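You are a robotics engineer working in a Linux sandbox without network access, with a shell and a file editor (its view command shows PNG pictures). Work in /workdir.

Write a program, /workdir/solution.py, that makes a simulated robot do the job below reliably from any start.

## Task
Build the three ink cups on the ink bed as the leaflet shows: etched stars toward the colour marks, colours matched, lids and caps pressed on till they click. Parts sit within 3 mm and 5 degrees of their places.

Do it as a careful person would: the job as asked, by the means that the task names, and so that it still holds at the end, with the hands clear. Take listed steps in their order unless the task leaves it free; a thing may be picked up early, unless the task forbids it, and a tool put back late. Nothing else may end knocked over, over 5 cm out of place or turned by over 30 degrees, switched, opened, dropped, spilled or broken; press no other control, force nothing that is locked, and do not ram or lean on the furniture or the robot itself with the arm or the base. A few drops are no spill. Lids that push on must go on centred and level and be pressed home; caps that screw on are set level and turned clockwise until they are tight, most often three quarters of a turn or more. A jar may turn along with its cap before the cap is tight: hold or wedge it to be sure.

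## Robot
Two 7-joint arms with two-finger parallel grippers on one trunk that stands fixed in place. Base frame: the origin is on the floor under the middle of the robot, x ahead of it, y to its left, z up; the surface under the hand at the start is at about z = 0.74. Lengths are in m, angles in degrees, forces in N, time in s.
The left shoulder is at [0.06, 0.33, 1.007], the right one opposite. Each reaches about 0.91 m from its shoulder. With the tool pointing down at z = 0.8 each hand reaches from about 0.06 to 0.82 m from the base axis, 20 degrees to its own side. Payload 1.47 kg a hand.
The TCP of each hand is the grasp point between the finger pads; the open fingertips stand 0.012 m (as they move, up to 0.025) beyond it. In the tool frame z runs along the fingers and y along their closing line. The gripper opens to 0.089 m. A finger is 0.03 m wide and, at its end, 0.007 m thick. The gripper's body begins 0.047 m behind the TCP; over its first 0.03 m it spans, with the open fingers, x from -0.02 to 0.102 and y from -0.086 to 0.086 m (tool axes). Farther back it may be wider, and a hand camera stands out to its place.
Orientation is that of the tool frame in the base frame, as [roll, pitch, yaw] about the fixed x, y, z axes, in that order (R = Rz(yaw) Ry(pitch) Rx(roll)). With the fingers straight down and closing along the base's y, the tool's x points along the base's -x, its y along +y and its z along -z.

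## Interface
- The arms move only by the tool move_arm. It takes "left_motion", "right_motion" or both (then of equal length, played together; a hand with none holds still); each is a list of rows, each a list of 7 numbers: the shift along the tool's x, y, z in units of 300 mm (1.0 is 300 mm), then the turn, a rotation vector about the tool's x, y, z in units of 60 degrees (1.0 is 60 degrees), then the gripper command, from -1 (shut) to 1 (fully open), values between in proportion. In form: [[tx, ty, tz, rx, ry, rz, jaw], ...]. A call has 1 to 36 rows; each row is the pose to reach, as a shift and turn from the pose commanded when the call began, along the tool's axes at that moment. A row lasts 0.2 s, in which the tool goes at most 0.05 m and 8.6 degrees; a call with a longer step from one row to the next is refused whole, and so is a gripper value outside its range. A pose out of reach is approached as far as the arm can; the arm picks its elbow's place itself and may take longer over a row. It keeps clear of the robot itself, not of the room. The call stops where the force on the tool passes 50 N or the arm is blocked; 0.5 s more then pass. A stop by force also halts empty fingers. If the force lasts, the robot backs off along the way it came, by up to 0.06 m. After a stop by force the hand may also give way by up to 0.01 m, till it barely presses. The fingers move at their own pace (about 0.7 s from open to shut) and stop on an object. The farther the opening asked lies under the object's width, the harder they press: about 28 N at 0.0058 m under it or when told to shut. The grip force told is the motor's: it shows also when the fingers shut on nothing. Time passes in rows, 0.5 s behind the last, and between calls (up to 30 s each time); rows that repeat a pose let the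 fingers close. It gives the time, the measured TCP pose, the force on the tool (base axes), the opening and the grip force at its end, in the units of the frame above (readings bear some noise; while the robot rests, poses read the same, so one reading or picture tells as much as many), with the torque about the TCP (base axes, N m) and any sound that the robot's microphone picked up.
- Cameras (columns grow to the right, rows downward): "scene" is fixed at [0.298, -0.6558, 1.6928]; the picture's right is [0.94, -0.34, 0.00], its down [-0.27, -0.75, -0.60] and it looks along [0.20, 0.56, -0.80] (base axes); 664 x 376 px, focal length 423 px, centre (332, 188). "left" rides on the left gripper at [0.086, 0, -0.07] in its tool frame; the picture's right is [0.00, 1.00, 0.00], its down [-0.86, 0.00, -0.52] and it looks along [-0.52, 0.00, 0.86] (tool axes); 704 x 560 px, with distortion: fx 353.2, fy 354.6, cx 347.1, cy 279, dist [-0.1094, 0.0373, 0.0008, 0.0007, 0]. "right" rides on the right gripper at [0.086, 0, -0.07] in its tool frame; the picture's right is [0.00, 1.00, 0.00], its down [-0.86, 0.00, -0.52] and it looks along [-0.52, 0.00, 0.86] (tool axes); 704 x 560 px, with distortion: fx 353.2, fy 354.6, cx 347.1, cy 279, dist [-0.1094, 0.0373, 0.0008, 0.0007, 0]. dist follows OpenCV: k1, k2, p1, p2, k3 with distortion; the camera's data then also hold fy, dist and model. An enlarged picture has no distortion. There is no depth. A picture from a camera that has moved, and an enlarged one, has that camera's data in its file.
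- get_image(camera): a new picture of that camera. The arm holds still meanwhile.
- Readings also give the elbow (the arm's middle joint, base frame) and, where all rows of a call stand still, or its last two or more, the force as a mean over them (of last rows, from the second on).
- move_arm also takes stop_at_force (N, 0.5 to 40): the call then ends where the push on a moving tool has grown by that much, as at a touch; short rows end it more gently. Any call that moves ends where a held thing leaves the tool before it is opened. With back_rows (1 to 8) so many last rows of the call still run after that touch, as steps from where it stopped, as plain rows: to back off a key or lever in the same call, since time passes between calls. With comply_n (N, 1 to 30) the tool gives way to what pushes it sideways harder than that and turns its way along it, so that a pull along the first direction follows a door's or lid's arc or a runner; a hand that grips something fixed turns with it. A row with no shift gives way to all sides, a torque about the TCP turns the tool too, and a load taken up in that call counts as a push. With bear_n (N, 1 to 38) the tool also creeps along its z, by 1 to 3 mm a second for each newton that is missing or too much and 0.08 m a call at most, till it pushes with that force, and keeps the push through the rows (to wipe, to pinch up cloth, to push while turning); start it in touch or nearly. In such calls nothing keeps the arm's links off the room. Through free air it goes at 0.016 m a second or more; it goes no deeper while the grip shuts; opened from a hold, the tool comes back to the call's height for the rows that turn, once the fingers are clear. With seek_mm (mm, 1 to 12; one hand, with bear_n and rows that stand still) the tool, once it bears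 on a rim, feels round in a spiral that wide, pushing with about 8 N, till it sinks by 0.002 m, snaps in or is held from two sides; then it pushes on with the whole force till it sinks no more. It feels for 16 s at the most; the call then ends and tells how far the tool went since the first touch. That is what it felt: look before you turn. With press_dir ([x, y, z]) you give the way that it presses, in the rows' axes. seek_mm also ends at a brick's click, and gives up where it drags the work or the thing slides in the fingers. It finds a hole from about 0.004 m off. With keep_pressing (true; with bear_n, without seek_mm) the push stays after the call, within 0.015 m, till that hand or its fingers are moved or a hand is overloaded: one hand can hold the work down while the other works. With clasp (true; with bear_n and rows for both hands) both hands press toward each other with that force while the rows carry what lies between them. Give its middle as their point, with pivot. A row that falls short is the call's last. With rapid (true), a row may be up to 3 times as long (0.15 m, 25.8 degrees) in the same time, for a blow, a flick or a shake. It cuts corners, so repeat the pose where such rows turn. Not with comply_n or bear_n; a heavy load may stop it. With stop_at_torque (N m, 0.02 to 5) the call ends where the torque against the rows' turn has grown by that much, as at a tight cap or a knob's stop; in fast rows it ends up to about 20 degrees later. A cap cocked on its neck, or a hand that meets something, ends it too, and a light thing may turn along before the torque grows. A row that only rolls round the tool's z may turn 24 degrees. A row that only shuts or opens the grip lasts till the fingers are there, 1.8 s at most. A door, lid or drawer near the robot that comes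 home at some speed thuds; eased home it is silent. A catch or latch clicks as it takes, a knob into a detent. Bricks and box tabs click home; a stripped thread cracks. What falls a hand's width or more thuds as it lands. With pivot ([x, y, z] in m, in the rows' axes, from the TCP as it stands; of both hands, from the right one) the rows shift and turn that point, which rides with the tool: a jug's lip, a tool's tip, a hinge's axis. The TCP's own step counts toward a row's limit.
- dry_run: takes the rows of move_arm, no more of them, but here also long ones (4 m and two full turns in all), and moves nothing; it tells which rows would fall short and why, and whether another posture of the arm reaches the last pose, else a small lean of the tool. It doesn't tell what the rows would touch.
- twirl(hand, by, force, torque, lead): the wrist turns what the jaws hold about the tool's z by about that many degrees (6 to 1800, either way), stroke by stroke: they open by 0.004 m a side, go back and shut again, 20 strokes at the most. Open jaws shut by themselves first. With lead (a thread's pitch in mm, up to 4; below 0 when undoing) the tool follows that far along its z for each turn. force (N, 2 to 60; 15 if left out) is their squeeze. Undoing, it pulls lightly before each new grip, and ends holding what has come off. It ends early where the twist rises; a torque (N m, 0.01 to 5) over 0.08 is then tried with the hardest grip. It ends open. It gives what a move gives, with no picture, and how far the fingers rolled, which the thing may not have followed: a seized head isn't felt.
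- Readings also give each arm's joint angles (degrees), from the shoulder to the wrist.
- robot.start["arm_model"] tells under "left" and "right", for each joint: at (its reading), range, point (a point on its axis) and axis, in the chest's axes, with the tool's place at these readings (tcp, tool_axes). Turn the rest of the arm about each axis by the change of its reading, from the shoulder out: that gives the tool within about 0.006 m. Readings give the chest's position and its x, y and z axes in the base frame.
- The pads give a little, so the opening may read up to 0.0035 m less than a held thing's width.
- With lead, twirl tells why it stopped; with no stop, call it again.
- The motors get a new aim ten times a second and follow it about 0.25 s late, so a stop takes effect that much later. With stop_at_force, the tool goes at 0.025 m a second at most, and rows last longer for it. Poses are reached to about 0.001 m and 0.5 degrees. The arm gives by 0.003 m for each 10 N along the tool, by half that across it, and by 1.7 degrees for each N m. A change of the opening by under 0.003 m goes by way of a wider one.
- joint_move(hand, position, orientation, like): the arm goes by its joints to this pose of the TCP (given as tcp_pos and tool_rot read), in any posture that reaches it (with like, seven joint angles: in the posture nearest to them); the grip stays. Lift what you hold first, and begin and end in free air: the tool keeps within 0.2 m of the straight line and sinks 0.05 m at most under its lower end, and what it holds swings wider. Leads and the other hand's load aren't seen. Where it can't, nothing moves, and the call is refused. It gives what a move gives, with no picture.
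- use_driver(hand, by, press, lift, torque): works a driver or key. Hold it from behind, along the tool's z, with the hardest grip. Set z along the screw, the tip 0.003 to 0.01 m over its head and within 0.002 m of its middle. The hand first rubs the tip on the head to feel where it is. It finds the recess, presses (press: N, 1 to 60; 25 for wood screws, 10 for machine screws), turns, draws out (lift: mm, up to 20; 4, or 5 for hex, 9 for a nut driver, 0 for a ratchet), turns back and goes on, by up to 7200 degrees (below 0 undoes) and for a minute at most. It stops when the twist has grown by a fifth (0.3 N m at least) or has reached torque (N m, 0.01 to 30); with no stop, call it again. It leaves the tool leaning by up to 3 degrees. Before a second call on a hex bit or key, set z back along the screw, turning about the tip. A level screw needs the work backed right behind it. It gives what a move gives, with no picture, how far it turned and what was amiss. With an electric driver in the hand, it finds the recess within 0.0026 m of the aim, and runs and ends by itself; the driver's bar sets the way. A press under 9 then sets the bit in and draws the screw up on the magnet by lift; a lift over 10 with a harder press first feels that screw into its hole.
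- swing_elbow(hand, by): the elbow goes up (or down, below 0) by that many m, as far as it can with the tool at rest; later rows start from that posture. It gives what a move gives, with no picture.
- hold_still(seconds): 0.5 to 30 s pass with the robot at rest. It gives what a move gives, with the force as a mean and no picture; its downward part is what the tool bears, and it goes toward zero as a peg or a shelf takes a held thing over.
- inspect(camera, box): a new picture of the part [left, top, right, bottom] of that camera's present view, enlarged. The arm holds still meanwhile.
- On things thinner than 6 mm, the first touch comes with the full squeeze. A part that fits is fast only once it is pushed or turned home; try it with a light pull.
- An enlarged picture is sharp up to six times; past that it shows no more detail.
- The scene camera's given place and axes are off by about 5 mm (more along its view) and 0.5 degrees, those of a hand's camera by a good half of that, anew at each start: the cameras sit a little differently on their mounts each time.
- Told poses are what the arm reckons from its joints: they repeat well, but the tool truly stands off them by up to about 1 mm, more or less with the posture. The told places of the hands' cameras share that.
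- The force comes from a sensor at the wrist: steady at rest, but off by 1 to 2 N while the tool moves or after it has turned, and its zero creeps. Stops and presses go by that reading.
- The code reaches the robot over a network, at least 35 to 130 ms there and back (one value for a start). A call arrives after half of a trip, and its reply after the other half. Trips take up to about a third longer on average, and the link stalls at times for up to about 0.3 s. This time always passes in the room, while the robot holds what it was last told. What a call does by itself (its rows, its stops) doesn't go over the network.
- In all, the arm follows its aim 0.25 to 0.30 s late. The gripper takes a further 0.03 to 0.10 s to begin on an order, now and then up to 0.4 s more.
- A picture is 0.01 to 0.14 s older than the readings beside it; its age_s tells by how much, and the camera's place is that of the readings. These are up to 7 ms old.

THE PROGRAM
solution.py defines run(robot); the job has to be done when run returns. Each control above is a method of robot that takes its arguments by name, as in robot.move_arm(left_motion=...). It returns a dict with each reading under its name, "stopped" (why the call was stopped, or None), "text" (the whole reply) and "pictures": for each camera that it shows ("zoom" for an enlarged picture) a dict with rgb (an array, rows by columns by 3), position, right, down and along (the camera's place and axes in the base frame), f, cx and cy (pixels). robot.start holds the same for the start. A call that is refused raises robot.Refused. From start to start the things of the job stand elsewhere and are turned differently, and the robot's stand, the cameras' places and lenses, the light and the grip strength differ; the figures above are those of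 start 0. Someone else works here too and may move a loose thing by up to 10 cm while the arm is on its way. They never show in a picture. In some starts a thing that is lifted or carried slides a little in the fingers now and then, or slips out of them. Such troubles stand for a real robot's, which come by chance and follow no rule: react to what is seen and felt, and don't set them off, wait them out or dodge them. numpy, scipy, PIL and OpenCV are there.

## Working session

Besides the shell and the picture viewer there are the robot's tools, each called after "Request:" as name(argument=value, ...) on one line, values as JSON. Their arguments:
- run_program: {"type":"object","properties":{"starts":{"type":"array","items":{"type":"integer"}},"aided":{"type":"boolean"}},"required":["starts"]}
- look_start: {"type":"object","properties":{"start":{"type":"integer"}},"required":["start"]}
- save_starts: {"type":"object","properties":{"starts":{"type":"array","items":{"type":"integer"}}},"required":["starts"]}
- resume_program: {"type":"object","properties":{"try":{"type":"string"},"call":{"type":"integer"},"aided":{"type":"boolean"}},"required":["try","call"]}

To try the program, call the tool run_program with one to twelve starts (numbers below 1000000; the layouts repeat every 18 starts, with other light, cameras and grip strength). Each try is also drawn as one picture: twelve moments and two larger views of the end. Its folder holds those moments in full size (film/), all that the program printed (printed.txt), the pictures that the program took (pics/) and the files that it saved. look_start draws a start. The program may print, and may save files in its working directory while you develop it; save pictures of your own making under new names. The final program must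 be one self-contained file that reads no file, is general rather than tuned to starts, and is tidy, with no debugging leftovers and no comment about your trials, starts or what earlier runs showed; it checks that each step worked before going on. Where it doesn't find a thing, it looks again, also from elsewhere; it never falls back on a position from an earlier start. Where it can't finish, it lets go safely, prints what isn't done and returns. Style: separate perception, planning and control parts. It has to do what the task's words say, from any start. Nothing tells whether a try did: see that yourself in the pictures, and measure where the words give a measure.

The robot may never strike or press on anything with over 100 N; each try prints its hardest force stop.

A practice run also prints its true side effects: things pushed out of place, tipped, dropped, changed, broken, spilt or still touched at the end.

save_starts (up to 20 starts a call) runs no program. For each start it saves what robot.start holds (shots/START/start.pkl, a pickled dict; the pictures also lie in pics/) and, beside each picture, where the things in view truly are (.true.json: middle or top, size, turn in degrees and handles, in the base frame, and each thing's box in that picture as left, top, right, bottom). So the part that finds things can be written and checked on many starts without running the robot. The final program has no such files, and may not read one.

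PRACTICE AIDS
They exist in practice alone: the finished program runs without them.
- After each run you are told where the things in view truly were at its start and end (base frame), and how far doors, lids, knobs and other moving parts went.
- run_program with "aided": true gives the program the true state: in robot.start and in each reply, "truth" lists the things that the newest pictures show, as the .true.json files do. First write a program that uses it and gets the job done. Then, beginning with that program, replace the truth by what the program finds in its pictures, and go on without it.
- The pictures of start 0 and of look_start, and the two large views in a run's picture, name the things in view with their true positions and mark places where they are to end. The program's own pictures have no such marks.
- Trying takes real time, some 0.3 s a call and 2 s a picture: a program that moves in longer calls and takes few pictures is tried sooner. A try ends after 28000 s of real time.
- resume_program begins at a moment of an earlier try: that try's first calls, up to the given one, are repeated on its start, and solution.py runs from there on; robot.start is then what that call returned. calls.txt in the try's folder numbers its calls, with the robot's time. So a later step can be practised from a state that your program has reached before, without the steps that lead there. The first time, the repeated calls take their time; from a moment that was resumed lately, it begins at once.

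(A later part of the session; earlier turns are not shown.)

```bash
cd /workdir; cat src/d_control.py
```

```text
# ============================================================================
# Control
# ============================================================================

class Trouble(Exception):
    """Something went wrong that another try may mend."""


class Stuck(Exception):
    """The job cannot be finished."""


class Arm:
    """One arm with its hand and camera. It takes true stances and speaks to the robot in told ones."""

    def __init__(self, robot, hand):
        start = robot.start
        self.robot, self.hand = robot, hand
        shoulder = start['chest position'] + np.dot(start['arm_model'][hand]['point'][0], start['chest axes'])
        self.reach = Reach(1000 * shoulder)
        wrist_turn = start[f'{hand}_joint angles'][6] * (1 if hand == 'left' else -1)
        self.aim = np.r_[0, 0, 0, self.reach.heading(1000 * np.array(start[f'{hand}_tcp_pos'])) + wrist_turn, 0, 0]
        self.note(start)
        self.aim = self.told            # the told stance that the robot was last sent to
        self.drift = np.zeros(6)        # the error of the told stance in the present posture
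        self.opening = FULL_OPENING     # what the fingers were last told
        self.load = None                # what they hold, with its pose in the tool's frame
        self.left_behind = None         # what they held last, with its pose where it left them
        self.eye = Eye(inverse(tool_pose(self.told)) @ camera_pose(start['pictures'][hand]))

    def note(self, reply):
        axes = Rotation.from_euler('xyz', reply[f'{self.hand}_tool_rot'], degrees=True).as_matrix()
        self.told = stance_of(pose_of(1000 * np.array(reply[f'{self.hand}_tcp_pos']), axes), self.aim[3])
        self.width = 1000 * reply[f'{self.hand}_grip_width']

    def error(self, stance):
        return shifted(self.drift, self.eye.offset + attitude(*stance[3:]) @ self.eye.shift)

    @property
    def stance(self):
        return self.told + self.error(self.told)

    @property
    def pose(self):
        return tool_pose(self.stance)

    def held(self):
        """What the hand holds, if anything, with its pose in the base frame."""
        return [] if self.load is None else [replace(self.load, pose=self.pose @ self.load.pose)]

    def send(self, path, **options):
        """One call through told stances; tells whether it was stopped."""
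        start, before = inverse(tool_pose(self.aim)), self.held()
        jaw = float(np.clip(2 * self.opening / FULL_OPENING - 1, -1, 1))
        rows = [[*(twist_of(start @ tool_pose(stance)) / np.repeat((300, 60), 3)).tolist(), jaw] for stance in path]
        reply = self.robot.move_arm(**{f'{self.hand}_motion': rows}, **options)
        self.aim = path[-1]
        self.note(reply)
        if reply['stopped'] or 'bear_n' in options:
            self.aim = self.told
        if self.load is not None:
            self.load.clicked |= any(sound in str(reply.get('heard')) for sound in ('snap', 'click'))
            if self.width < 0.6 * GRIP_WIDTHS[self.load.shape] or 'left the tool' in reply['text']:
                self.left_behind = min(self.held() + before, key=lambda thing: thing.pose[2, 3])
                self.left_behind.clicked, self.load = self.load.clicked, None
                raise Trouble('the part slipped out of the fingers')
        return bool(reply['stopped'])

    def move(self, stances):
        """Goes through the stances in free air and comes to rest."""
        goals = [stance - self.error(stance) for stance in stances]
        for _ in range(3):
            path = between([self.aim] + goals, 48, 8.4)[1:] + goals[-1:]
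            for first in range(0, len(path), 36):
                if self.send(path[first:first + 36]):
                    raise Trouble('the hand was stopped on its way')
            miss, goals = self.told - self.aim, goals[-1:]
            if np.abs(miss).max() < 3:
                self.aim = self.aim + miss * np.repeat((0.5, 0.3), 3)
                return
            self.aim = self.told
            if np.abs(miss).max() > 25:
                break
        raise Trouble('the hand fell short of its goal')

    def feel(self, stance, force=4.0):
        """Goes slowly to a stance, or till it touches something."""
        start, goal = self.aim, stance - self.error(stance)
        if self.send(between([start, goal], 3, 2)[1:], stop_at_force=force):
            way = (goal - start)[:3]
            self.aim = start + (goal - start) * ((self.told - start)[:3] @ way) / (way @ way)

    def bear(self, force, seek=None):
        """Presses down; with seek it feels round, so many mm wide, for a place to sink into."""
        options = {'seek_mm': seek} if seek else {}
        self.send([self.aim] * (3 if seek else 8), bear_n=force,
                  press_dir=(-UP @ attitude(*self.aim[3:])).tolist(), **options)

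    def grip(self, opening):
        self.opening = opening
        self.send([self.aim])

    def release(self, opening):
        self.left_behind, self.load = self.held()[0], None
        self.grip(opening)

    def picture(self):
        return self.robot.get_image(camera=self.hand)['pictures'][self.hand]

    def look(self):
        sight = Sight(self.picture(), self.eye, self.width)
        self.told = stance_of(sight.told_tool, self.aim[3])
        sight.correction = self.pose @ inverse(sight.tool)
        return sight


class Builder:
    """Does the job step by step and checks each step."""
    ROUND = ((420, 420), (420, 130), (600, 130), (780, 130), (780, 420), (600, 420))
    TRIES = 12

    def __init__(self, robot):
        self.arms = {hand: Arm(robot, hand) for hand in ('left', 'right')}
        self.stages = leaflet_steps()
        self.world = self.planner = None
        self.working = None     # the arm that is not parked

    # Moving about

    def travel(self, arm, stance, opening=None):
        """Takes an arm to a stance by a clear route, with the other one parked."""
        if self.working not in (None, arm):
            self.park()
        self.working = arm
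        widest = arm.width if arm.load else max(arm.width, opening or 0)
        if opening is not None and arm.load is None and not self.planner.is_clear(arm.hand, arm.stance, widest):
            self.travel(arm, self.planner.lookout(arm.hand, arm.stance, arm.width))
        route = self.planner.route(arm.hand, arm.stance, stance, widest, arm.load)
        if route is None:
            raise Trouble('there is no clear route')
        arm.opening = arm.opening if opening is None else opening
        arm.move(route)

    def park(self):
        if self.working is not None:
            self.travel(self.working, self.working.reach.parking)
        self.working = None

    def look(self, arm):
        """A picture by a hand's camera; near the bed it also tells where the hand truly is."""
        if gap(arm.pose, self.world.bed.pose) > 300:
            arm.drift = np.zeros(6)
        sight = arm.look()
        self.world.anchor(sight, arm.held())
        arm.drift = arm.drift + stance_of(sight.tool, arm.stance[3]) - arm.stance
        return sight

    def view(self, place, distance, turn, lean):
        """A picture of a place, taken by the hand that is better placed for it."""
        arm = min(self.arms.values(),
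                  key=lambda arm: np.linalg.norm(arm.reach.shoulder - place) - 120 * (arm is self.working))
        stance = arm.reach.drawn_in(viewpoint(place, arm.reach.heading(place) + turn, lean, distance))
        while not self.planner.is_clear(arm.hand, stance, FULL_OPENING) and stance[2] < place[2] + 350:
            stance = arm.reach.drawn_in(shifted(stance, 20 * UP))
        self.travel(arm, stance, FULL_OPENING)
        return self.look(arm)

    # Finding things

    @staticmethod
    def tour(arm, stances):
        """Pictures from high stances, for as long as nothing is known of the table."""
        pictures = []
        for stance in stances:
            arm.move([arm.reach.drawn_in(stance) for stance in between([arm.stance, stance], 48, 8.4)])
            pictures.append(arm.picture())
        arm.move([arm.reach.drawn_in(stance) for stance in between([arm.stance, arm.reach.parking], 48, 8.4)])
        return pictures

    def survey(self):
        """Looks the table over, calibrates the cameras on the bed and takes stock."""
        def overhead(x, y):
            return viewpoint(np.array([x, y, TABLE_HEIGHT]), 0, 31, 320)

        for arm in self.arms.values():
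            self.tour(arm, [])
        sights = []
        for arm, side in zip(self.arms.values(), (1, -1)):
            pictures = self.tour(arm, [overhead(x, side * y) for x, y in self.ROUND])
            arm.eye.adjust(pictures)
            sights += [Sight(picture, arm.eye, FULL_OPENING) for picture in pictures]
        bed = find_bed(sights)
        if bed is None:
            for arm in self.arms.values():
                stances = [viewpoint(np.array([x, 0, TABLE_HEIGHT]), 0, 25, 400) for x in (500, 700)]
                sights += [Sight(picture, arm.eye, FULL_OPENING) for picture in self.tour(arm, stances)]
            bed = find_bed(sights)
        if bed is None:
            raise Stuck('the ink bed was not found')
        angled = []
        for arm, side in zip(self.arms.values(), (1, -1)):
            end, wing = carried(bed.pose, (0, side * 50, 0)), bed.pose[1, 3] + side * 450
            stances = [overhead(x, wing) for x in (450, 720) if side * wing > 500]
            stances += [viewpoint(end, side * azimuth, lean, 240) for azimuth, lean in ((60, 8), (-20, 8), (-100, 15))]
            views = [Sight(picture, arm.eye, FULL_OPENING) for picture in self.tour(arm, stances)]
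            sights, angled = sights + views[:-3], angled + views[-3:]
        calibrate(bed, sights + angled)
        self.world = World(bed, sights)
        self.planner = Planner({hand: arm.reach for hand, arm in self.arms.items()}, self.world)
        if self.world.wanting() or set(self.world.marks) != set(HUES):
            self.search_everywhere()

    def search_everywhere(self):
        """Looks the whole table over again, from other places than at first."""
        middle, z = self.world.bed.pose[1, 3], self.world.table.z
        sights = []
        for side in (1, -1):
            for x, y in ((450, 500), (650, 500), (850, 400), (850, 130), (650, 170), (450, 170)):
                sights.append(self.view(np.array([x, middle + side * y, z]), 340, 0, 25))
        self.world.review(sights)
        self.world.restock(sights)
        self.world.marks = [new or old for new, old in zip(mark_colours(self.world.bed, sights), self.world.marks)]

    def search_near(self, thing):
        """Searches round the place where a thing was lost."""
        sights = []
        for turn in (0, 80, -80):
            if thing.lost:
                sights.append(self.view(thing.middle, 250, turn, 10))
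                self.world.review(sights)
                self.world.restock(sights)
        if thing.lost:
            self.world.search_levels(thing, sights)

    def parts_for(self, step):
        """The loose parts that would do for a step; one that lies on the work comes first."""
        colour = self.world.marks[step.station] if step.shape in COLOURED else None
        for thing in self.world.loose(step.shape, colour):
            self.search_near(thing)
        if all(thing.lost for thing in self.world.loose(step.shape, colour)):
            self.search_everywhere()
        parts = [thing for thing in self.world.loose(step.shape, colour) if not thing.lost]
        if not parts:
            raise Stuck(f'no part was found for {step}')
        return [part for part in parts if self.world.is_off_table(part)] or parts

    # Handling parts

    def take(self, carry):
        """Picks a thing up; gives the arm that holds it."""
        arm, thing, grip = self.arms[carry.hand], carry.thing, carry.grip
        pick = arm.reach.stance(carry.pick)
        self.travel(arm, self.planner.lookout(arm.hand, pick, grip.opening), grip.opening)
        sight, planned = self.look(arm), thing.pose
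        self.world.review([sight])
        seen = self.world.sighting(thing, [sight])
        if seen is None or seen.score < CLEAR:
            thing.lost = True
            raise Trouble(f'the {thing} is not where it was')
        thing.pose, thing.lost = seen.pose, False
        pick = stance_of(thing.pose @ inverse(planned) @ carry.pick, pick[3])
        if gap(thing.pose, planned) > 6 or not self.planner.can_stand(arm.hand, pick, grip.opening, thing):
            raise Trouble(f'things have moved round the {thing}')
        self.travel(arm, approach_to(pick, thing, grip))
        arm.feel(shifted(pick, -grip.sink * UP))
        if arm.stance[2] - pick[2] > 3:
            self.planner.failed.append((arm.hand, carry.pick))
            raise Trouble(f'the fingers met something over the {thing}')
        arm.grip(0.0)
        if not grip.is_shut_on_it(arm.width):
            self.planner.failed.append((arm.hand, carry.pick))
            arm.grip(grip.opening)
            raise Trouble(f'the fingers did not shut on the {thing}')
        slid = (inverse(arm.pose) @ tool_pose(pick))[:3, 3] * [1, 0, 1]
        arm.load = replace(thing, pose=pose_of(slid) @ inverse(grip.hold), clicked=False)
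        self.world.things.remove(thing)
        return arm

    def look_with_load(self, arm, put):
        """Carries the load over the place where it is to go and measures how it is held; gives the picture."""
        self.travel(arm, self.planner.lookout(arm.hand, put, arm.width, arm.load))
        sight = self.look(arm)
        for span, swing in ((6, 9), (max(16, arm.load.shape.radius / 2), 45)):
            held, = arm.held()
            if fit_held(held, sight, span, swing):
                arm.load.pose = inverse(arm.pose) @ held.pose
                break
        return sight

    def note_left_behind(self, arm, thing, lost):
        left = arm.left_behind
        thing.pose = upright(*left.pose[:3, 3], yaw_of(left.pose))
        thing.lost, thing.clicked = lost, left.clicked
        self.world.things.append(thing)

    def set_down(self, arm, carry):
        """Sets the load down on the table."""
        put = arm.reach.stance(carry.put)
        self.look_with_load(arm, put)
        put = stance_to_hold(arm.load, carry.rest, put)
        self.travel(arm, shifted(put, 14 * UP))
        arm.feel(shifted(put, -4 * UP))
        arm.release(carry.grip.opening)
        self.note_left_behind(arm, carry.thing, lost=arm.stance[2] - put[2] > 3)
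        carry.thing.pose[2, 3] = self.world.table.z

    def insert(self, arm, step, put):
        """Lowers the load into its seat and presses it home; tells whether it got there."""
        def height():
            return arm.stance[2] - put[2]

        def is_home():
            if step.shape in CLICKING:
                return arm.load.clicked
            return height() < 1.2 or touch - height() > 0.8 * step.catch

        self.travel(arm, shifted(put, (step.lead + 7) * UP))
        arm.feel(shifted(put, -3 * UP))
        touch = height()
        if touch > step.catch + 3:
            return False
        for force, seek in ((5, None), (7, 4), (7, 3)):
            if not is_home():
                arm.bear(force, seek)
        if step.shape not in CLICKING:
            return height() < min(0.5 * step.catch + 0.6, 3)
        for force in (12, 18, 25)[:3 if step.shape is LID else 2]:
            if not is_home() and height() < step.catch - 1.5:
                arm.bear(force)
        if is_home() and height() > 1.5:
            arm.bear(5)
        return is_home()

    def fit(self, arm, step, carry):
        """Fits the load into its seat, lets go and looks at how it sits there."""
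        thing, base, put = carry.thing, self.world.seated[step.base_key], arm.reach.stance(carry.put)
        for _ in range(4):
            sight = self.look_with_load(arm, put)
            seen = None if base.shape is BED else self.world.sighting(base, [sight], 3.0, 0.5, arm.held())
            if seen is not None and seen.score > CLEAR:
                base.pose = upright(*seen.pose[:2, 3], base.pose[2, 3], yaw_of(seen.pose))
            put = stance_to_hold(arm.load, self.world.seat_of(step), put)
            if not self.planner.can_stand(arm.hand, put, carry.grip.opening, thing):
                raise Trouble(f'the {thing} sits badly in the fingers')
            if self.insert(arm, step, put):
                break
        else:
            self.planner.failed.append((arm.hand, carry.put))
            raise Trouble(f'the {thing} did not go home')
        arm.release(carry.grip.opening)
        self.note_left_behind(arm, thing, lost=True)
        thing.pose = self.world.seat_of(step)
        self.travel(arm, self.planner.lookout(arm.hand, arm.stance, carry.grip.opening))
        sights = [self.look(arm)]
        seen = self.world.sighting(thing, sights, 3.0, 1.0)
        if seen is not None and settle(seen, sights, self.world.others(thing)) and seen.score > CLEAR:
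            thing.pose, thing.lost = seen.pose, not step.is_done_by(seen, thing.pose, 1.0)

    def recover(self, carry):
        """After trouble: sets down what a hand still holds, and notes where a dropped thing may be."""
        arm = self.working
        if arm is not None and arm.load is not None:
            hold = inverse(arm.load.pose)
            way = self.planner.way_out(arm.hand, carry.thing, replace(carry.grip, hold=hold), arm.pose)
            if way is None:
                raise Stuck(f'there is no room to set the {carry.thing} down')
            self.set_down(arm, way)
        if carry is not None and carry.thing not in self.world.things:
            self.note_left_behind(arm, carry.thing, lost=True)

    def persist(self, what, plan, finish):
        """Makes the carries that plan() gives, each ended by finish(), till it gives no more."""
        carry, troubled = None, False
        for _ in range(self.TRIES):
            try:
                if troubled:
                    self.recover(carry)
                carry, troubled = plan(), False
                if carry is None:
                    return
                finish(self.take(carry), carry)
            except Trouble as trouble:
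                print(f'{what}: {trouble}')
                troubled = True
        self.recover(carry)
        raise Stuck(f'{what} failed too often')

    def do(self, step):
        fittings = []

        def plan():
            parts, seat = self.parts_for(step), self.world.seat_of(step)
            for part in parts:
                if step.is_done_by(part, seat, max(1.0, 0.7 + 0.3 * len(fittings))):
                    return self.world.add_to_work(part, step)
            carry = self.planner.plan(parts, seat)
            if carry is None:
                raise Stuck(f'no hand can bring {step}')
            return carry

        def finish(arm, carry):
            if carry.rest is not None:
                return self.set_down(arm, carry)
            self.fit(arm, step, carry)
            fittings.append(carry)

        self.persist(step, plan, finish)

    def make_way(self, stages):
        """Moves loose parts out of the nooks that the stages to come would make."""
        seats = {key: thing.pose for key, thing in self.world.seated.items()}
        coming = []
        for step in (step for stage in stages for step in stage):
            seats[step.shape, step.station] = seats[step.base_key] @ upright(*step.place)
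            coming.append(Thing(step.shape, seats[step.shape, step.station]))
        for thing in [thing for thing in self.world.things if (thing.shape, 1) in seats and not thing.built]:
            def plan():
                self.search_near(thing)
                return None if thing.lost else self.planner.rescue(thing, seats[thing.shape, 1], coming)

            if thing.shape is not stages[0][0].shape:
                self.persist(f'moving the {thing} aside', plan, self.set_down)

    def build(self):
        self.survey()
        for index, stage in enumerate(self.stages):
            if index > 0:
                self.make_way(self.stages[index:])
            parts = [thing.pose[1, 3] for thing in self.world.things if thing.shape is stage[0].shape]
            from_left = sum(parts) > len(parts) * self.world.bed.pose[1, 3]
            for step in stage[::-1] if from_left else stage:
                self.do(step)

    def undone(self):
        seated = self.world.seated if self.world else {}
        return [str(step) for stage in self.stages for step in stage if (step.shape, step.station) not in seated]


def run(robot):
    builder = Builder(robot)
    try:
        builder.build()
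    except (Stuck, Trouble, robot.Refused) as reason:
        print(f'Stopped: {reason}.')
    try:
        builder.park()
    except (Trouble, robot.Refused) as reason:
        print(f'A hand was not parked: {reason}.')
    undone = builder.undone()
    print('Not done: ' + ', '.join(undone) + '.' if undone else 'All three ink cups are built.')
```

```bash
cd /workdir; cat dev/hooks.py; cat dev/build.sh; ls dev; ls runs | tail -20
```

```text
# ---- practice hooks ----
import pickle, time, traceback, builtins
np.set_printoptions(suppress=True, linewidth=220, precision=1)
_LOG = open('log.txt', 'w', buffering=1); _S = {'clock': 0.0, 'n': 0, 'pic': 0, 't0': time.time(), 'truth': None}
def _log(*a): builtins.print('%6.1f %4.0fs c%d' % (_S['clock'], time.time() - _S['t0'], _S['n']), *a, file=_LOG)
def print(*a): _log('PRINT', *a); builtins.print('[%.0f c%d]' % (_S['clock'], _S['n']), *a)
class _Robot:
    def __init__(s, r): s.r = r; s.start = r.start; s.Refused = r.Refused
    def __getattr__(s, name):
        f = getattr(s.r, name)
        def call(**k):
            rep = f(**k); _S['n'] += 1; _S['rep'] = rep; _S['clock'] = rep.get('clock', _S['clock']); return rep
        return call
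def _wrap(cls, name, before=None, after=None):
    f = getattr(cls, name) if cls else globals()[name]
    def g(*a, **k):
        c = before(*a, **k) if before else None
        r = f(*a, **k)
        if after: after(r, c, *a, **k)
        return r
    if cls: setattr(cls, name, g)
    else: globals()[name] = g
_send = Arm.send
_NAME={'plate':'etched plate','frame':'cup frame','ring':'doctor ring','barrel':'cup barrel','core':'magnet core','lid':'cup lid','cap':'filler cap','bed':'ink bed'}
def _send2(arm, path, **o):
    t = _S['clock']; had = arm.load
    try: return _send(arm, path, **o)
    finally:
        rep = _S['rep']; h = arm.hand
        extra = [l[:230] for l in rep['text'].split('\n') if not l.startswith(('left_', 'right_', 'chest', 'clock', 'truth')) and 'as much as was asked' not in l and 'joints allow' not in l]
        tr = ''
        if rep.get('truth') is not None:
          try:
            for tt in arm.held():
                oo = [x for x in rep['truth'] if x['name'] == _NAME[tt.shape.name] and np.linalg.norm(1000 * np.array(x['centre']) - tt.middle) < 25]
                if oo: tr = 'err %s tilt %s' % ((tt.middle - 1000 * np.array(oo[0]['centre'])) @ turned(arm.stance[3] * UP), oo[0].get('tilt'))
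            if had and not arm.load: tr = str([(x['centre'], x.get('tilt')) for x in rep['truth'] if x['name'] == _NAME[had.shape.name]])
          except Exception as ee: tr = 'hookerr %r' % ee
        if had and not arm.load: tr = 'SLIP %s %s' % (had.shape.name, tr)
        _log('   ', h[0], len(path), {k: v for k, v in o.items() if k != 'press_dir'} or '', arm.stance, 'dev', (arm.told - path[-1])[:3], 'w%.1f' % arm.width, 'F', np.array(rep[h + '_contact_force']), 'q', np.round(rep[h + '_joint angles']).astype(int), 'e%.0f' % (1000 * rep[h + '_elbow'][2]), 'dt%.1f' % (_S['clock'] - t), 'STOP' if rep['stopped'] else '', extra or '', tr)
Arm.send = _send2
def _pic(r, c, arm):
    _S['pic'] += 1; B = _S['builder']; w = B.world
    d = dict(r, hand=arm.hand, width=arm.width, eye=dict(arm.eye.__dict__), load=arm.load and (arm.load.shape.name, arm.load.pose), truth=_S['rep'].get('truth'), call=_S['n'],
             things=w and [(t.shape.name, t.pose, t.colour, t.built, t.lost) for t in w.things], table=w and (w.table.z, w.table.outline))
    d['rgb'] = cv2.imencode('.png', r['rgb'])[1]
    pickle.dump(d, open('p%03d.pkl' % _S['pic'], 'wb')); _log('    picture', _S['pic'])
_wrap(Arm, 'picture', after=_pic)
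def _tw(p): return twist_of(p)
_wrap(Builder, 'do', before=lambda b, st: _log('STEP', st))
_wrap(Builder, 'take', before=lambda b, c: _log('  take', c.thing, c.thing.pose[:3, 3], c.hand, 'cost %.1f' % c.cost, 'pick', b.arms[c.hand].reach.stance(c.pick), 'put', b.arms[c.hand].reach.stance(c.put), 'REST' if c.rest is not None else ''))
_wrap(Builder, 'insert', before=lambda b, arm, st, put: (_log('  insert', put), _S['clock'])[1], after=lambda r, c, b, arm, st, put: _log('  INSERTED', st.shape.name, r, 'off', arm.stance - put, 'lean %.0f' % put[4], 'dt %.1f' % (_S['clock'] - c)))
_wrap(Builder, 'survey', after=lambda r, c, b: [_log('bed', _tw(b.world.bed.pose), b.world.marks, [(str(t), t.pose[:2, 3].round().tolist(), round(float(t.score), 2)) for t in b.world.things])] + [_log(a.hand, 'mount', _tw(a.eye.mount @ inverse(a.eye.told_mount)), 'shift', a.eye.shift, 'offset', a.eye.offset) for a in b.arms.values()])
_wrap(None, 'fit_held', before=lambda t, s, *a: t.pose, after=lambda r, c, t, s, *a: _log('  held', t, r, '%.2f' % t.score, _tw(inverse(s.tool @ pose_of((0, 0, 15))) @ t.pose @ inverse(c) @ s.tool @ pose_of((0, 0, 15)))))
def _sg(r, c, w, t, *a, **k):
    if 'share' not in k or r and r.score < CLEAR + 0.05: _log('  seen' if 'share' not in k else '  review', t, t.pose[:3, 3], r and '%.2f' % r.score, r and _tw(inverse(t.pose) @ r.pose)[5].round(1), r and (r.pose - t.pose)[:2, 3])
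_wrap(World, 'sighting', after=_sg)
_wrap(None, 'take_stock', after=lambda r, c, wanted, *a: _log('  stock', {k.name: v for k, v in wanted.items()}, [(str(t), t.pose[:2, 3].round().tolist(), round(float(t.score), 2)) for t in r if len(r) < 8]))
_wrap(Builder, 'look', after=lambda r, c, b, arm: _log('  drift', arm.drift))
_wrap(Step, 'is_done_by', after=lambda r, c, st, part, seat, lee: gap(part.pose, seat) < 20 and _log('  SITS', part, r, _tw(inverse(seat) @ part.pose), 'score %.2f' % part.score, lee))
_wrap(None, 'find_fallen', after=lambda r, c, t, s, lv, o: _log('  FALLEN', t, t.pose[:3, 3], len(lv), r and (_tw(r.pose), r.score)))
_wrap(Builder, '__init__', before=lambda b, r: _S.update(builder=b))
_run = run
def run(robot):
    try: _run(_Robot(robot))
    except Exception: _log(traceback.format_exc()); raise
    _log('END')
#!/bin/bash
cd /workdir; cat src/[a-y]_*.py > solution.py
for f in "$@"; do cat dev/$f.py >> solution.py; done
python3 -c "import ast;ast.parse(open('solution.py').read())" && python3 -m pyflakes solution.py 2>/dev/null | head; wc -l solution.py
arm0.py
base.py
base2.py
base3.py
bias.py
build.sh
cal0.npy
calbed.py
chk.py
data.py
e1.py
e2.py
exp.py
eyes0.pkl
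eyes0b.pkl
fit0.py
fitm.py
g3.py
hooks.py
ins.sh
lg.sh
lib.py
mont.py
prof.py
prof2.py
rel.py
rel2.py
show.py
sub.py
t1.py
t10.py
t11.py
t12.py
t13.py
t14.py
t15.py
t16.py
t17.py
t2.py
t3.py
t4.py
t5.py
t6.py
t7.py
t8.py
t9.py
tools.py
tr.py
v.py
world0.pkl
world1.pkl
world10.pkl
world11.pkl
world12.pkl
world13.pkl
world14.pkl
world15.pkl
world16.pkl
world17.pkl
world2.pkl
world3.pkl
world4.pkl
world5.pkl
world6.pkl
world7.pkl
world8.pkl
world9.pkl
015_start0
015_start1
015_start2
015_start3
015_start5
015_start6
016_start6
017_start6
018_start4
018_start8
019_start8
020_start8
021_start0
021_start1
021_start10
021_start12
021_start2
021_start3
021_start5
021_start7
```

```bash
cd /workdir; cat dev/rel2.py; cat dev/lib.py; cat dev/exp.py; cat dev/e2.py; cat dev/ins.sh dev/lg.sh dev/v.py dev/tr.py; cat dev/t14.py
```

```text
from rel import *
def anchor_t(w,s,load,free,sl=True):
    seen=replace(w.bed); tr=traces_of(seen,[s],w.others(w.bed)+[load],0.12)
    if tr:
        if sl: slide(seen,tr,np.vstack([grid(2.25,0.75)+z*UP for z in (-1.5,0,1.5)]),reluctance=8.0)
        refine(seen,tr,s.tool,free)
        if seen.score>0.55: s.correction=w.bed.pose@inverse(seen.pose)@s.correction
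V={'none':None,'trans':(1,1,1,.001,.001,.001),'trans.4':(.3,.3,.3,.001,.001,.001),'rot.03':(1,1,1,.03,.03,.03),'rot.3':(2,2,2,.3,.3,.3)}
def one(run):
    out=[]; L=open(rundir(run)+'/log.txt').read().split('\n'); done=set()
    for i,l in enumerate(L):
        if '  insert [' not in l: continue
        n=[int(x.split()[-1]) for x in L[:i] if 'picture' in x][-1]
        s,load0,things,d=P(run,n); w=world_of(things,d); hold=inverse(s.tool)@load0.pose
        key=(load0.shape.name,round(load0.pose[1,3]/44))
        if key in done: continue
        done.add(key); row={}
        for v,free in V.items():
            s.correction=np.eye(4); load=replace(load0)
            if free: anchor_t(w,s,load,free)
            load.pose=s.tool@hold
            if not fit_held(load,s,6,9): continue
            th=true_of(load,d); B=BASE[load.shape.name]
            if th is None: continue
            A=turned(stance_of(s.tool,0)[3]*UP)
            b=min([t for t in things if t.shape is B and t.built],key=lambda t:gap(t.pose,load.pose))
            tb=np.r_[np.round(w.bed.pose[:2,3]/50)*50,756]-b.pose[:3,3]+b.middle if B is BED else true_of(b,d)
            seen=replace(b)
            if not locate(seen,[s],w.others(b)+[load],3,0.5,0.2,0.01) or tb is None: continue
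            e=((load.middle-seen.middle)-(th-tb))@A
            if abs(e).max()<6: row[v]=e
        if len(row)==len(V): out.append((load.shape.name,run[-2:],row))
    return out
if __name__=='__main__':
    runs=[r.split('/')[-1] for p in sys.argv[1:] for r in sorted(glob.glob('/workdir/runs/%s*'%p))]
    R=sum(Pool(2).map(one,runs),[])
    for key in (0,1,None):
        for k in dict.fromkeys(r[key] for r in R) if key is not None else ['all']:
            S=[r for r in R if key is None or r[key]==k]
            print('%-6s %3d'%(k,len(S)),' | '.join('%s %s±%s'%(v,*[f([r[2][v] for r in S],0).round(1) for f in (np.mean,np.std)]) for v in V).replace('  ',' '))
import sys,glob; sys.path.insert(0,'/workdir/dev')
for _f in sorted(glob.glob('/workdir/src/[a-y]_*.py')): exec(compile(open(_f).read(),_f,'exec'),globals())
from data import *
from mont import mont
import time
def eye_of(p):
    h=p['hand']; r=p['rep']; T=pose_of(np.array(r[h+'_tcp_pos'])*1000,Rotation.from_euler('xyz',r[h+'_tool_rot'],degrees=True).as_matrix())
    return Eye(inverse(T)@camera_pose(p))
def sights_of(P,eyes=None):
    eyes={} if eyes is None else eyes
    for h in {p['hand'] for p in P}-set(eyes):
        Q=[p for p in P if p['hand']==h]; eyes[h]=eye_of(Q[0]); eyes[h].adjust(Q)
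    return [Sight(p,eyes[p['hand']],p['rep'][p['hand']+'_grip_width']*1000) for p in P],eyes
def draw(s,things,scale=1,others=(),mask=True,crop=None):
    im=cv2.resize(np.clip(s.image,0,255).astype(np.uint8)[:,:,::-1],None,fx=scale,fy=scale,interpolation=cv2.INTER_CUBIC)
    if mask: cv2.drawContours(im,cv2.findContours(cv2.resize(s.clear,None,fx=scale,fy=scale,interpolation=0),cv2.RETR_LIST,cv2.CHAIN_APPROX_SIMPLE)[0],-1,(255,0,255),1)
    U=[]
    for t in things:
        tr=Trace(s,t,others)
        if not len(tr.edges): continue
        u=(tr.lay(t.pose)[1]+0.5)*scale-0.5; w=tr.match(t.pose,0.4)[3]; U.append(u)
        for a,b in zip(u,w): cv2.circle(im,tuple(int(x*16) for x in a),14,(0,255,0) if b>0.3 else (0,0,255),-1,cv2.LINE_AA,4)
        if crop is None: cv2.putText(im,'%s %.2f'%(t,t.score),tuple(int(x) for x in u.min(0)),0,0.45,(0,255,255),1)
    if crop is not None and U:
        U=np.vstack(U); a=np.maximum(U.min(0)-crop,0).astype(int); b=(U.max(0)+crop).astype(int); im=im[a[1]:b[1],a[0]:b[0]].copy()
        cv2.putText(im,'%.2f'%things[0].score,(2,14),0,0.5,(0,255,255),1)
    return im

import pickle
SH={s.name:s for s in (BED,PLATE,FRAME,LEAFLET,RING,BARREL,CORE,LID,CAP)}
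def rundir(r):
    return r if '/' in str(r) else sorted(glob.glob('/workdir/runs/%s*'%r))[0]
def P(run,n):
    """sight, load thing, world things, raw of a logged picture"""
    d=pickle.load(open('%s/p%03d.pkl'%(rundir(run),n),'rb')); d['rgb']=cv2.imdecode(d['rgb'],1)
    e=Eye(d['eye']['told_mount']); e.__dict__.update(d['eye'])
    s=Sight(d,e,d['width'])
    things=[Thing(SH[t[0]],t[1],t[2],1.0,t[3],t[4]) for t in d['things'] or []]
    load=d['load'] and Thing(SH[d['load'][0]],s.tool@d['load'][1])
    return s,load,things,d

# ---- experiment base ----
np.set_printoptions(suppress=True, linewidth=220, precision=1)
class X:
    def __init__(s, robot, hand, az):
        s.r, s.h, s.az = robot, hand, az; s.note(robot.start); s.aim = s.st; s.op = s.w; s.n = 0
    def note(s, rep):
        s.rep = rep
        axes = Rotation.from_euler('xyz', rep[s.h + '_tool_rot'], degrees=True).as_matrix()
        s.st = stance_of(pose_of(1000 * np.array(rep[s.h + '_tcp_pos']), axes), s.az); s.w = 1000 * rep[s.h + '_grip_width']; s.az = s.st[3]
    def send(s, path, tag='', name=None, **o):
        st = inverse(tool_pose(s.aim)); jaw = float(np.clip(2 * s.op / FULL_OPENING - 1, -1, 1))
        rep = s.r.move_arm(**{s.h + '_motion': [[*(twist_of(st @ tool_pose(p)) / np.repeat((300, 60), 3)).tolist(), jaw] for p in path]}, **o)
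        s.aim = path[-1]; s.az = s.aim[3]; s.note(rep)
        if rep['stopped'] or 'bear_n' in o: s.aim = s.st
        tr = [(np.round(1000 * np.array(x['centre'])).astype(int).tolist(), x.get('tilt')) for x in rep.get('truth') or [] if x['name'] == s.name]
        print(tag, s.st, 'w%.1f' % s.w, 'F', np.array(rep[s.h + '_contact_force']), 'T', np.round(rep[s.h + '_wrist_torque'], 2).tolist(), str(rep['stopped'] or '')[:70], rep.get('heard') or '', tr)
    def go(s, st, tag="", step=30, ang=8, **o):
        p = between([s.aim, np.array(st, float)], step, ang)[1:] + ([] if o else [np.array(st, float)])
        for k in range(0, len(p), 36): s.send(p[k:k + 36], tag, **o)
    def by(s, d, tag='', **o): s.go(s.aim + np.r_[d, np.zeros(6 - len(d))], tag, **o)
    def grip(s, w): s.op = w; s.send([s.aim], 'grip')
    def pic(s, cam=None):
        s.rep = s.r.get_image(camera=cam or s.h); p = s.rep["pictures"][cam or s.h]; s.n += 1; cv2.imwrite("x%02d.png" % s.n, np.asarray(p["rgb"])[:, :, ::-1])
    def _old(s, cam=None):
        p = s.r.get_image(camera=cam or s.h)['pictures'][cam or s.h]; s.n += 1; cv2.imwrite('x%02d.png' % s.n, np.asarray(p['rgb'])[:, :, ::-1])
def entry_of(az, lean, roll, y, opening, floor):
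    hold = pinch(np.array([RIB_X, y, 5.0]), RIB_WIDTH, az, lean)
    entry = nudge(np.r_[0, 0, 0, roll, 0, 0], upright(RIB_X, y, 14, az)) @ hold
    lowest = carried(entry, np.vstack(finger_pieces(opening)[:2]))[:, 2].min()
    return entry @ pose_of((0, 0, (floor - lowest) / entry[2, 2]))
def run(robot):
    x = X(robot, 'right', 170); x.name = 'cup frame'; x.quiet = True
    import builtins; log = open('log.txt', 'w', buffering=1)
    global print
    print = lambda *a: builtins.print(*a, file=log)
    l = X(robot, 'left', -170); l.name = ''; l.go([350, 430, 1000, 0, 10, 0])
    x.go([640, -200, 960, 0, 25, 0]); x.go([700, -200, 920, 60, 15, -10]); x.op = 18
    for roll, lean, y in ((18,0,0),(36,0,0),(36,20,0),(45,10,0),(45,0,0),(36,0,30),(27,10,30),(36,10,30),(45,0,60)):
        x.go([740, -200, 900, 90, 10, -20]); x.pic()
        t = [t for t in x.rep['truth'] if t['name'] == x.name]
        if not t or t[0].get('tilt', 0) > 2: break
        t = t[0]; yaw = [v for k, v in t.items() if k in ('yaw', 'turn', 'turned')][0]
        T = upright(1000 * t['centre'][0], 1000 * t['centre'][1], 740, yaw + 90)
        p = stance_of(T @ entry_of(90, lean, -roll, -y, 18, 2.0), 90)
        print('== roll', roll, 'lean', lean, 'y', y, p)
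        x.op = 18; x.go(shifted(p, [-6, 0, 45])); x.go(shifted(p, [0, 0, 20])); x.go(shifted(p, [0, 0, -3]), 'touch', step=2.5, stop_at_force=3)
        x.grip(0); p0 = x.aim
        x.by([0, 0, 45], 'lift', step=10)
        a = x.aim; x.go(np.r_[735, a[1], 885, a[3], a[4], 0], 'level')
        x.by([-60, 0, 0, -30], 'shake'); x.by([60, 0, 0, 30], 'shake')
        if x.w < 3: print('LOST'); continue
        x.go(a); x.go(shifted(p0, [0, 0, 0]), 'down', step=4, stop_at_force=4); x.grip(18); x.by([-4, 0, 40])
#!/bin/bash
# compact list of insertions
grep -E "INSERTED|SITS|PRINT|SLIP|FALLEN" $1/log.txt | sed -E 's/^ *([0-9.]+) +[0-9]+s /\1 /; s/ +/ /g; s/\[ /[/g' | sed -E 's/ [lr] [0-9]+ .*SLIP/ SLIP/' | cut -c1-${2:-130}
#!/bin/bash
# lg.sh rundir from to : log lines between call numbers, short
awk -v a=$2 -v b=$3 '{c=substr($3,2)+0; if (c>=a && c<=b) print}' /workdir/runs/$1/log.txt | sed -E 's/^ *([0-9.]+) +[0-9]+s /\1 /; s/ +/ /g; s/q \[[^]]*\] //; s/; the commanded pose is now the measured one//' | cut -c1-${4:-330}
# v.py run n1 n2 ... : draws the logged pictures with the models
from lib import *
ims=[]
sc=float(sys.argv[2])
for n in sys.argv[3:]:
    s,load,things,d=P(sys.argv[1],int(n))
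    if load: fit_held(load,s,6,9)
    all_=[t for t in things if not t.lost]+([load] if load else [])
    im=draw(s,all_,sc,all_); cv2.putText(im,n,(5,20),0,0.7,(0,255,255),2); ims.append(im)
mont(ims,2 if len(ims)>1 else 1,ims[0].shape[1],'/tmp/m.png')
import sys,pickle,glob
run,name=sys.argv[1:3]; last=None
for f in sorted(glob.glob('/workdir/runs/%s/p*.pkl'%run))[int(sys.argv[3])-1:int(sys.argv[4])]:
    d=pickle.load(open(f,'rb'))
    L=[([round(1000*v) for v in t['centre']],t.get('tilt')) for t in d['truth'] or [] if name in t['name']]
    print(f[-7:-4],'c%d'%d['call'],L)
from lib import *
np.set_printoptions(suppress=True,precision=2,linewidth=200)
def world_of(things,d):
    w=World.__new__(World); w.things=things; w.bed=things[0]; w.table=Table(*d['table']); return w
if __name__=='__main__':
  for f in sorted(glob.glob(rundir(sys.argv[1])+'/p*.pkl'))[20:int(sys.argv[2])]:
    s,load,things,d=P(sys.argv[1],int(f[-7:-4])); w=world_of(things,d); T=s.tool
    if gap(T,w.bed.pose)>250: continue
    t0=time.time(); w.anchor(s,[load] if load else []); tr=Trace(s,w.bed,things[1:]+([load] if load else []))
    print(f[-7:-4],d['hand'][0],load and load.shape.name,stance_of(T,0)[3:].round(),'%.2f %.2f'%(len(tr.edges)/len(BED.edges),tr.match(w.bed.pose,0.4)[3].mean()),stance_of(s.tool,0)-stance_of(T,0),'%.2f'%(time.time()-t0))
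```

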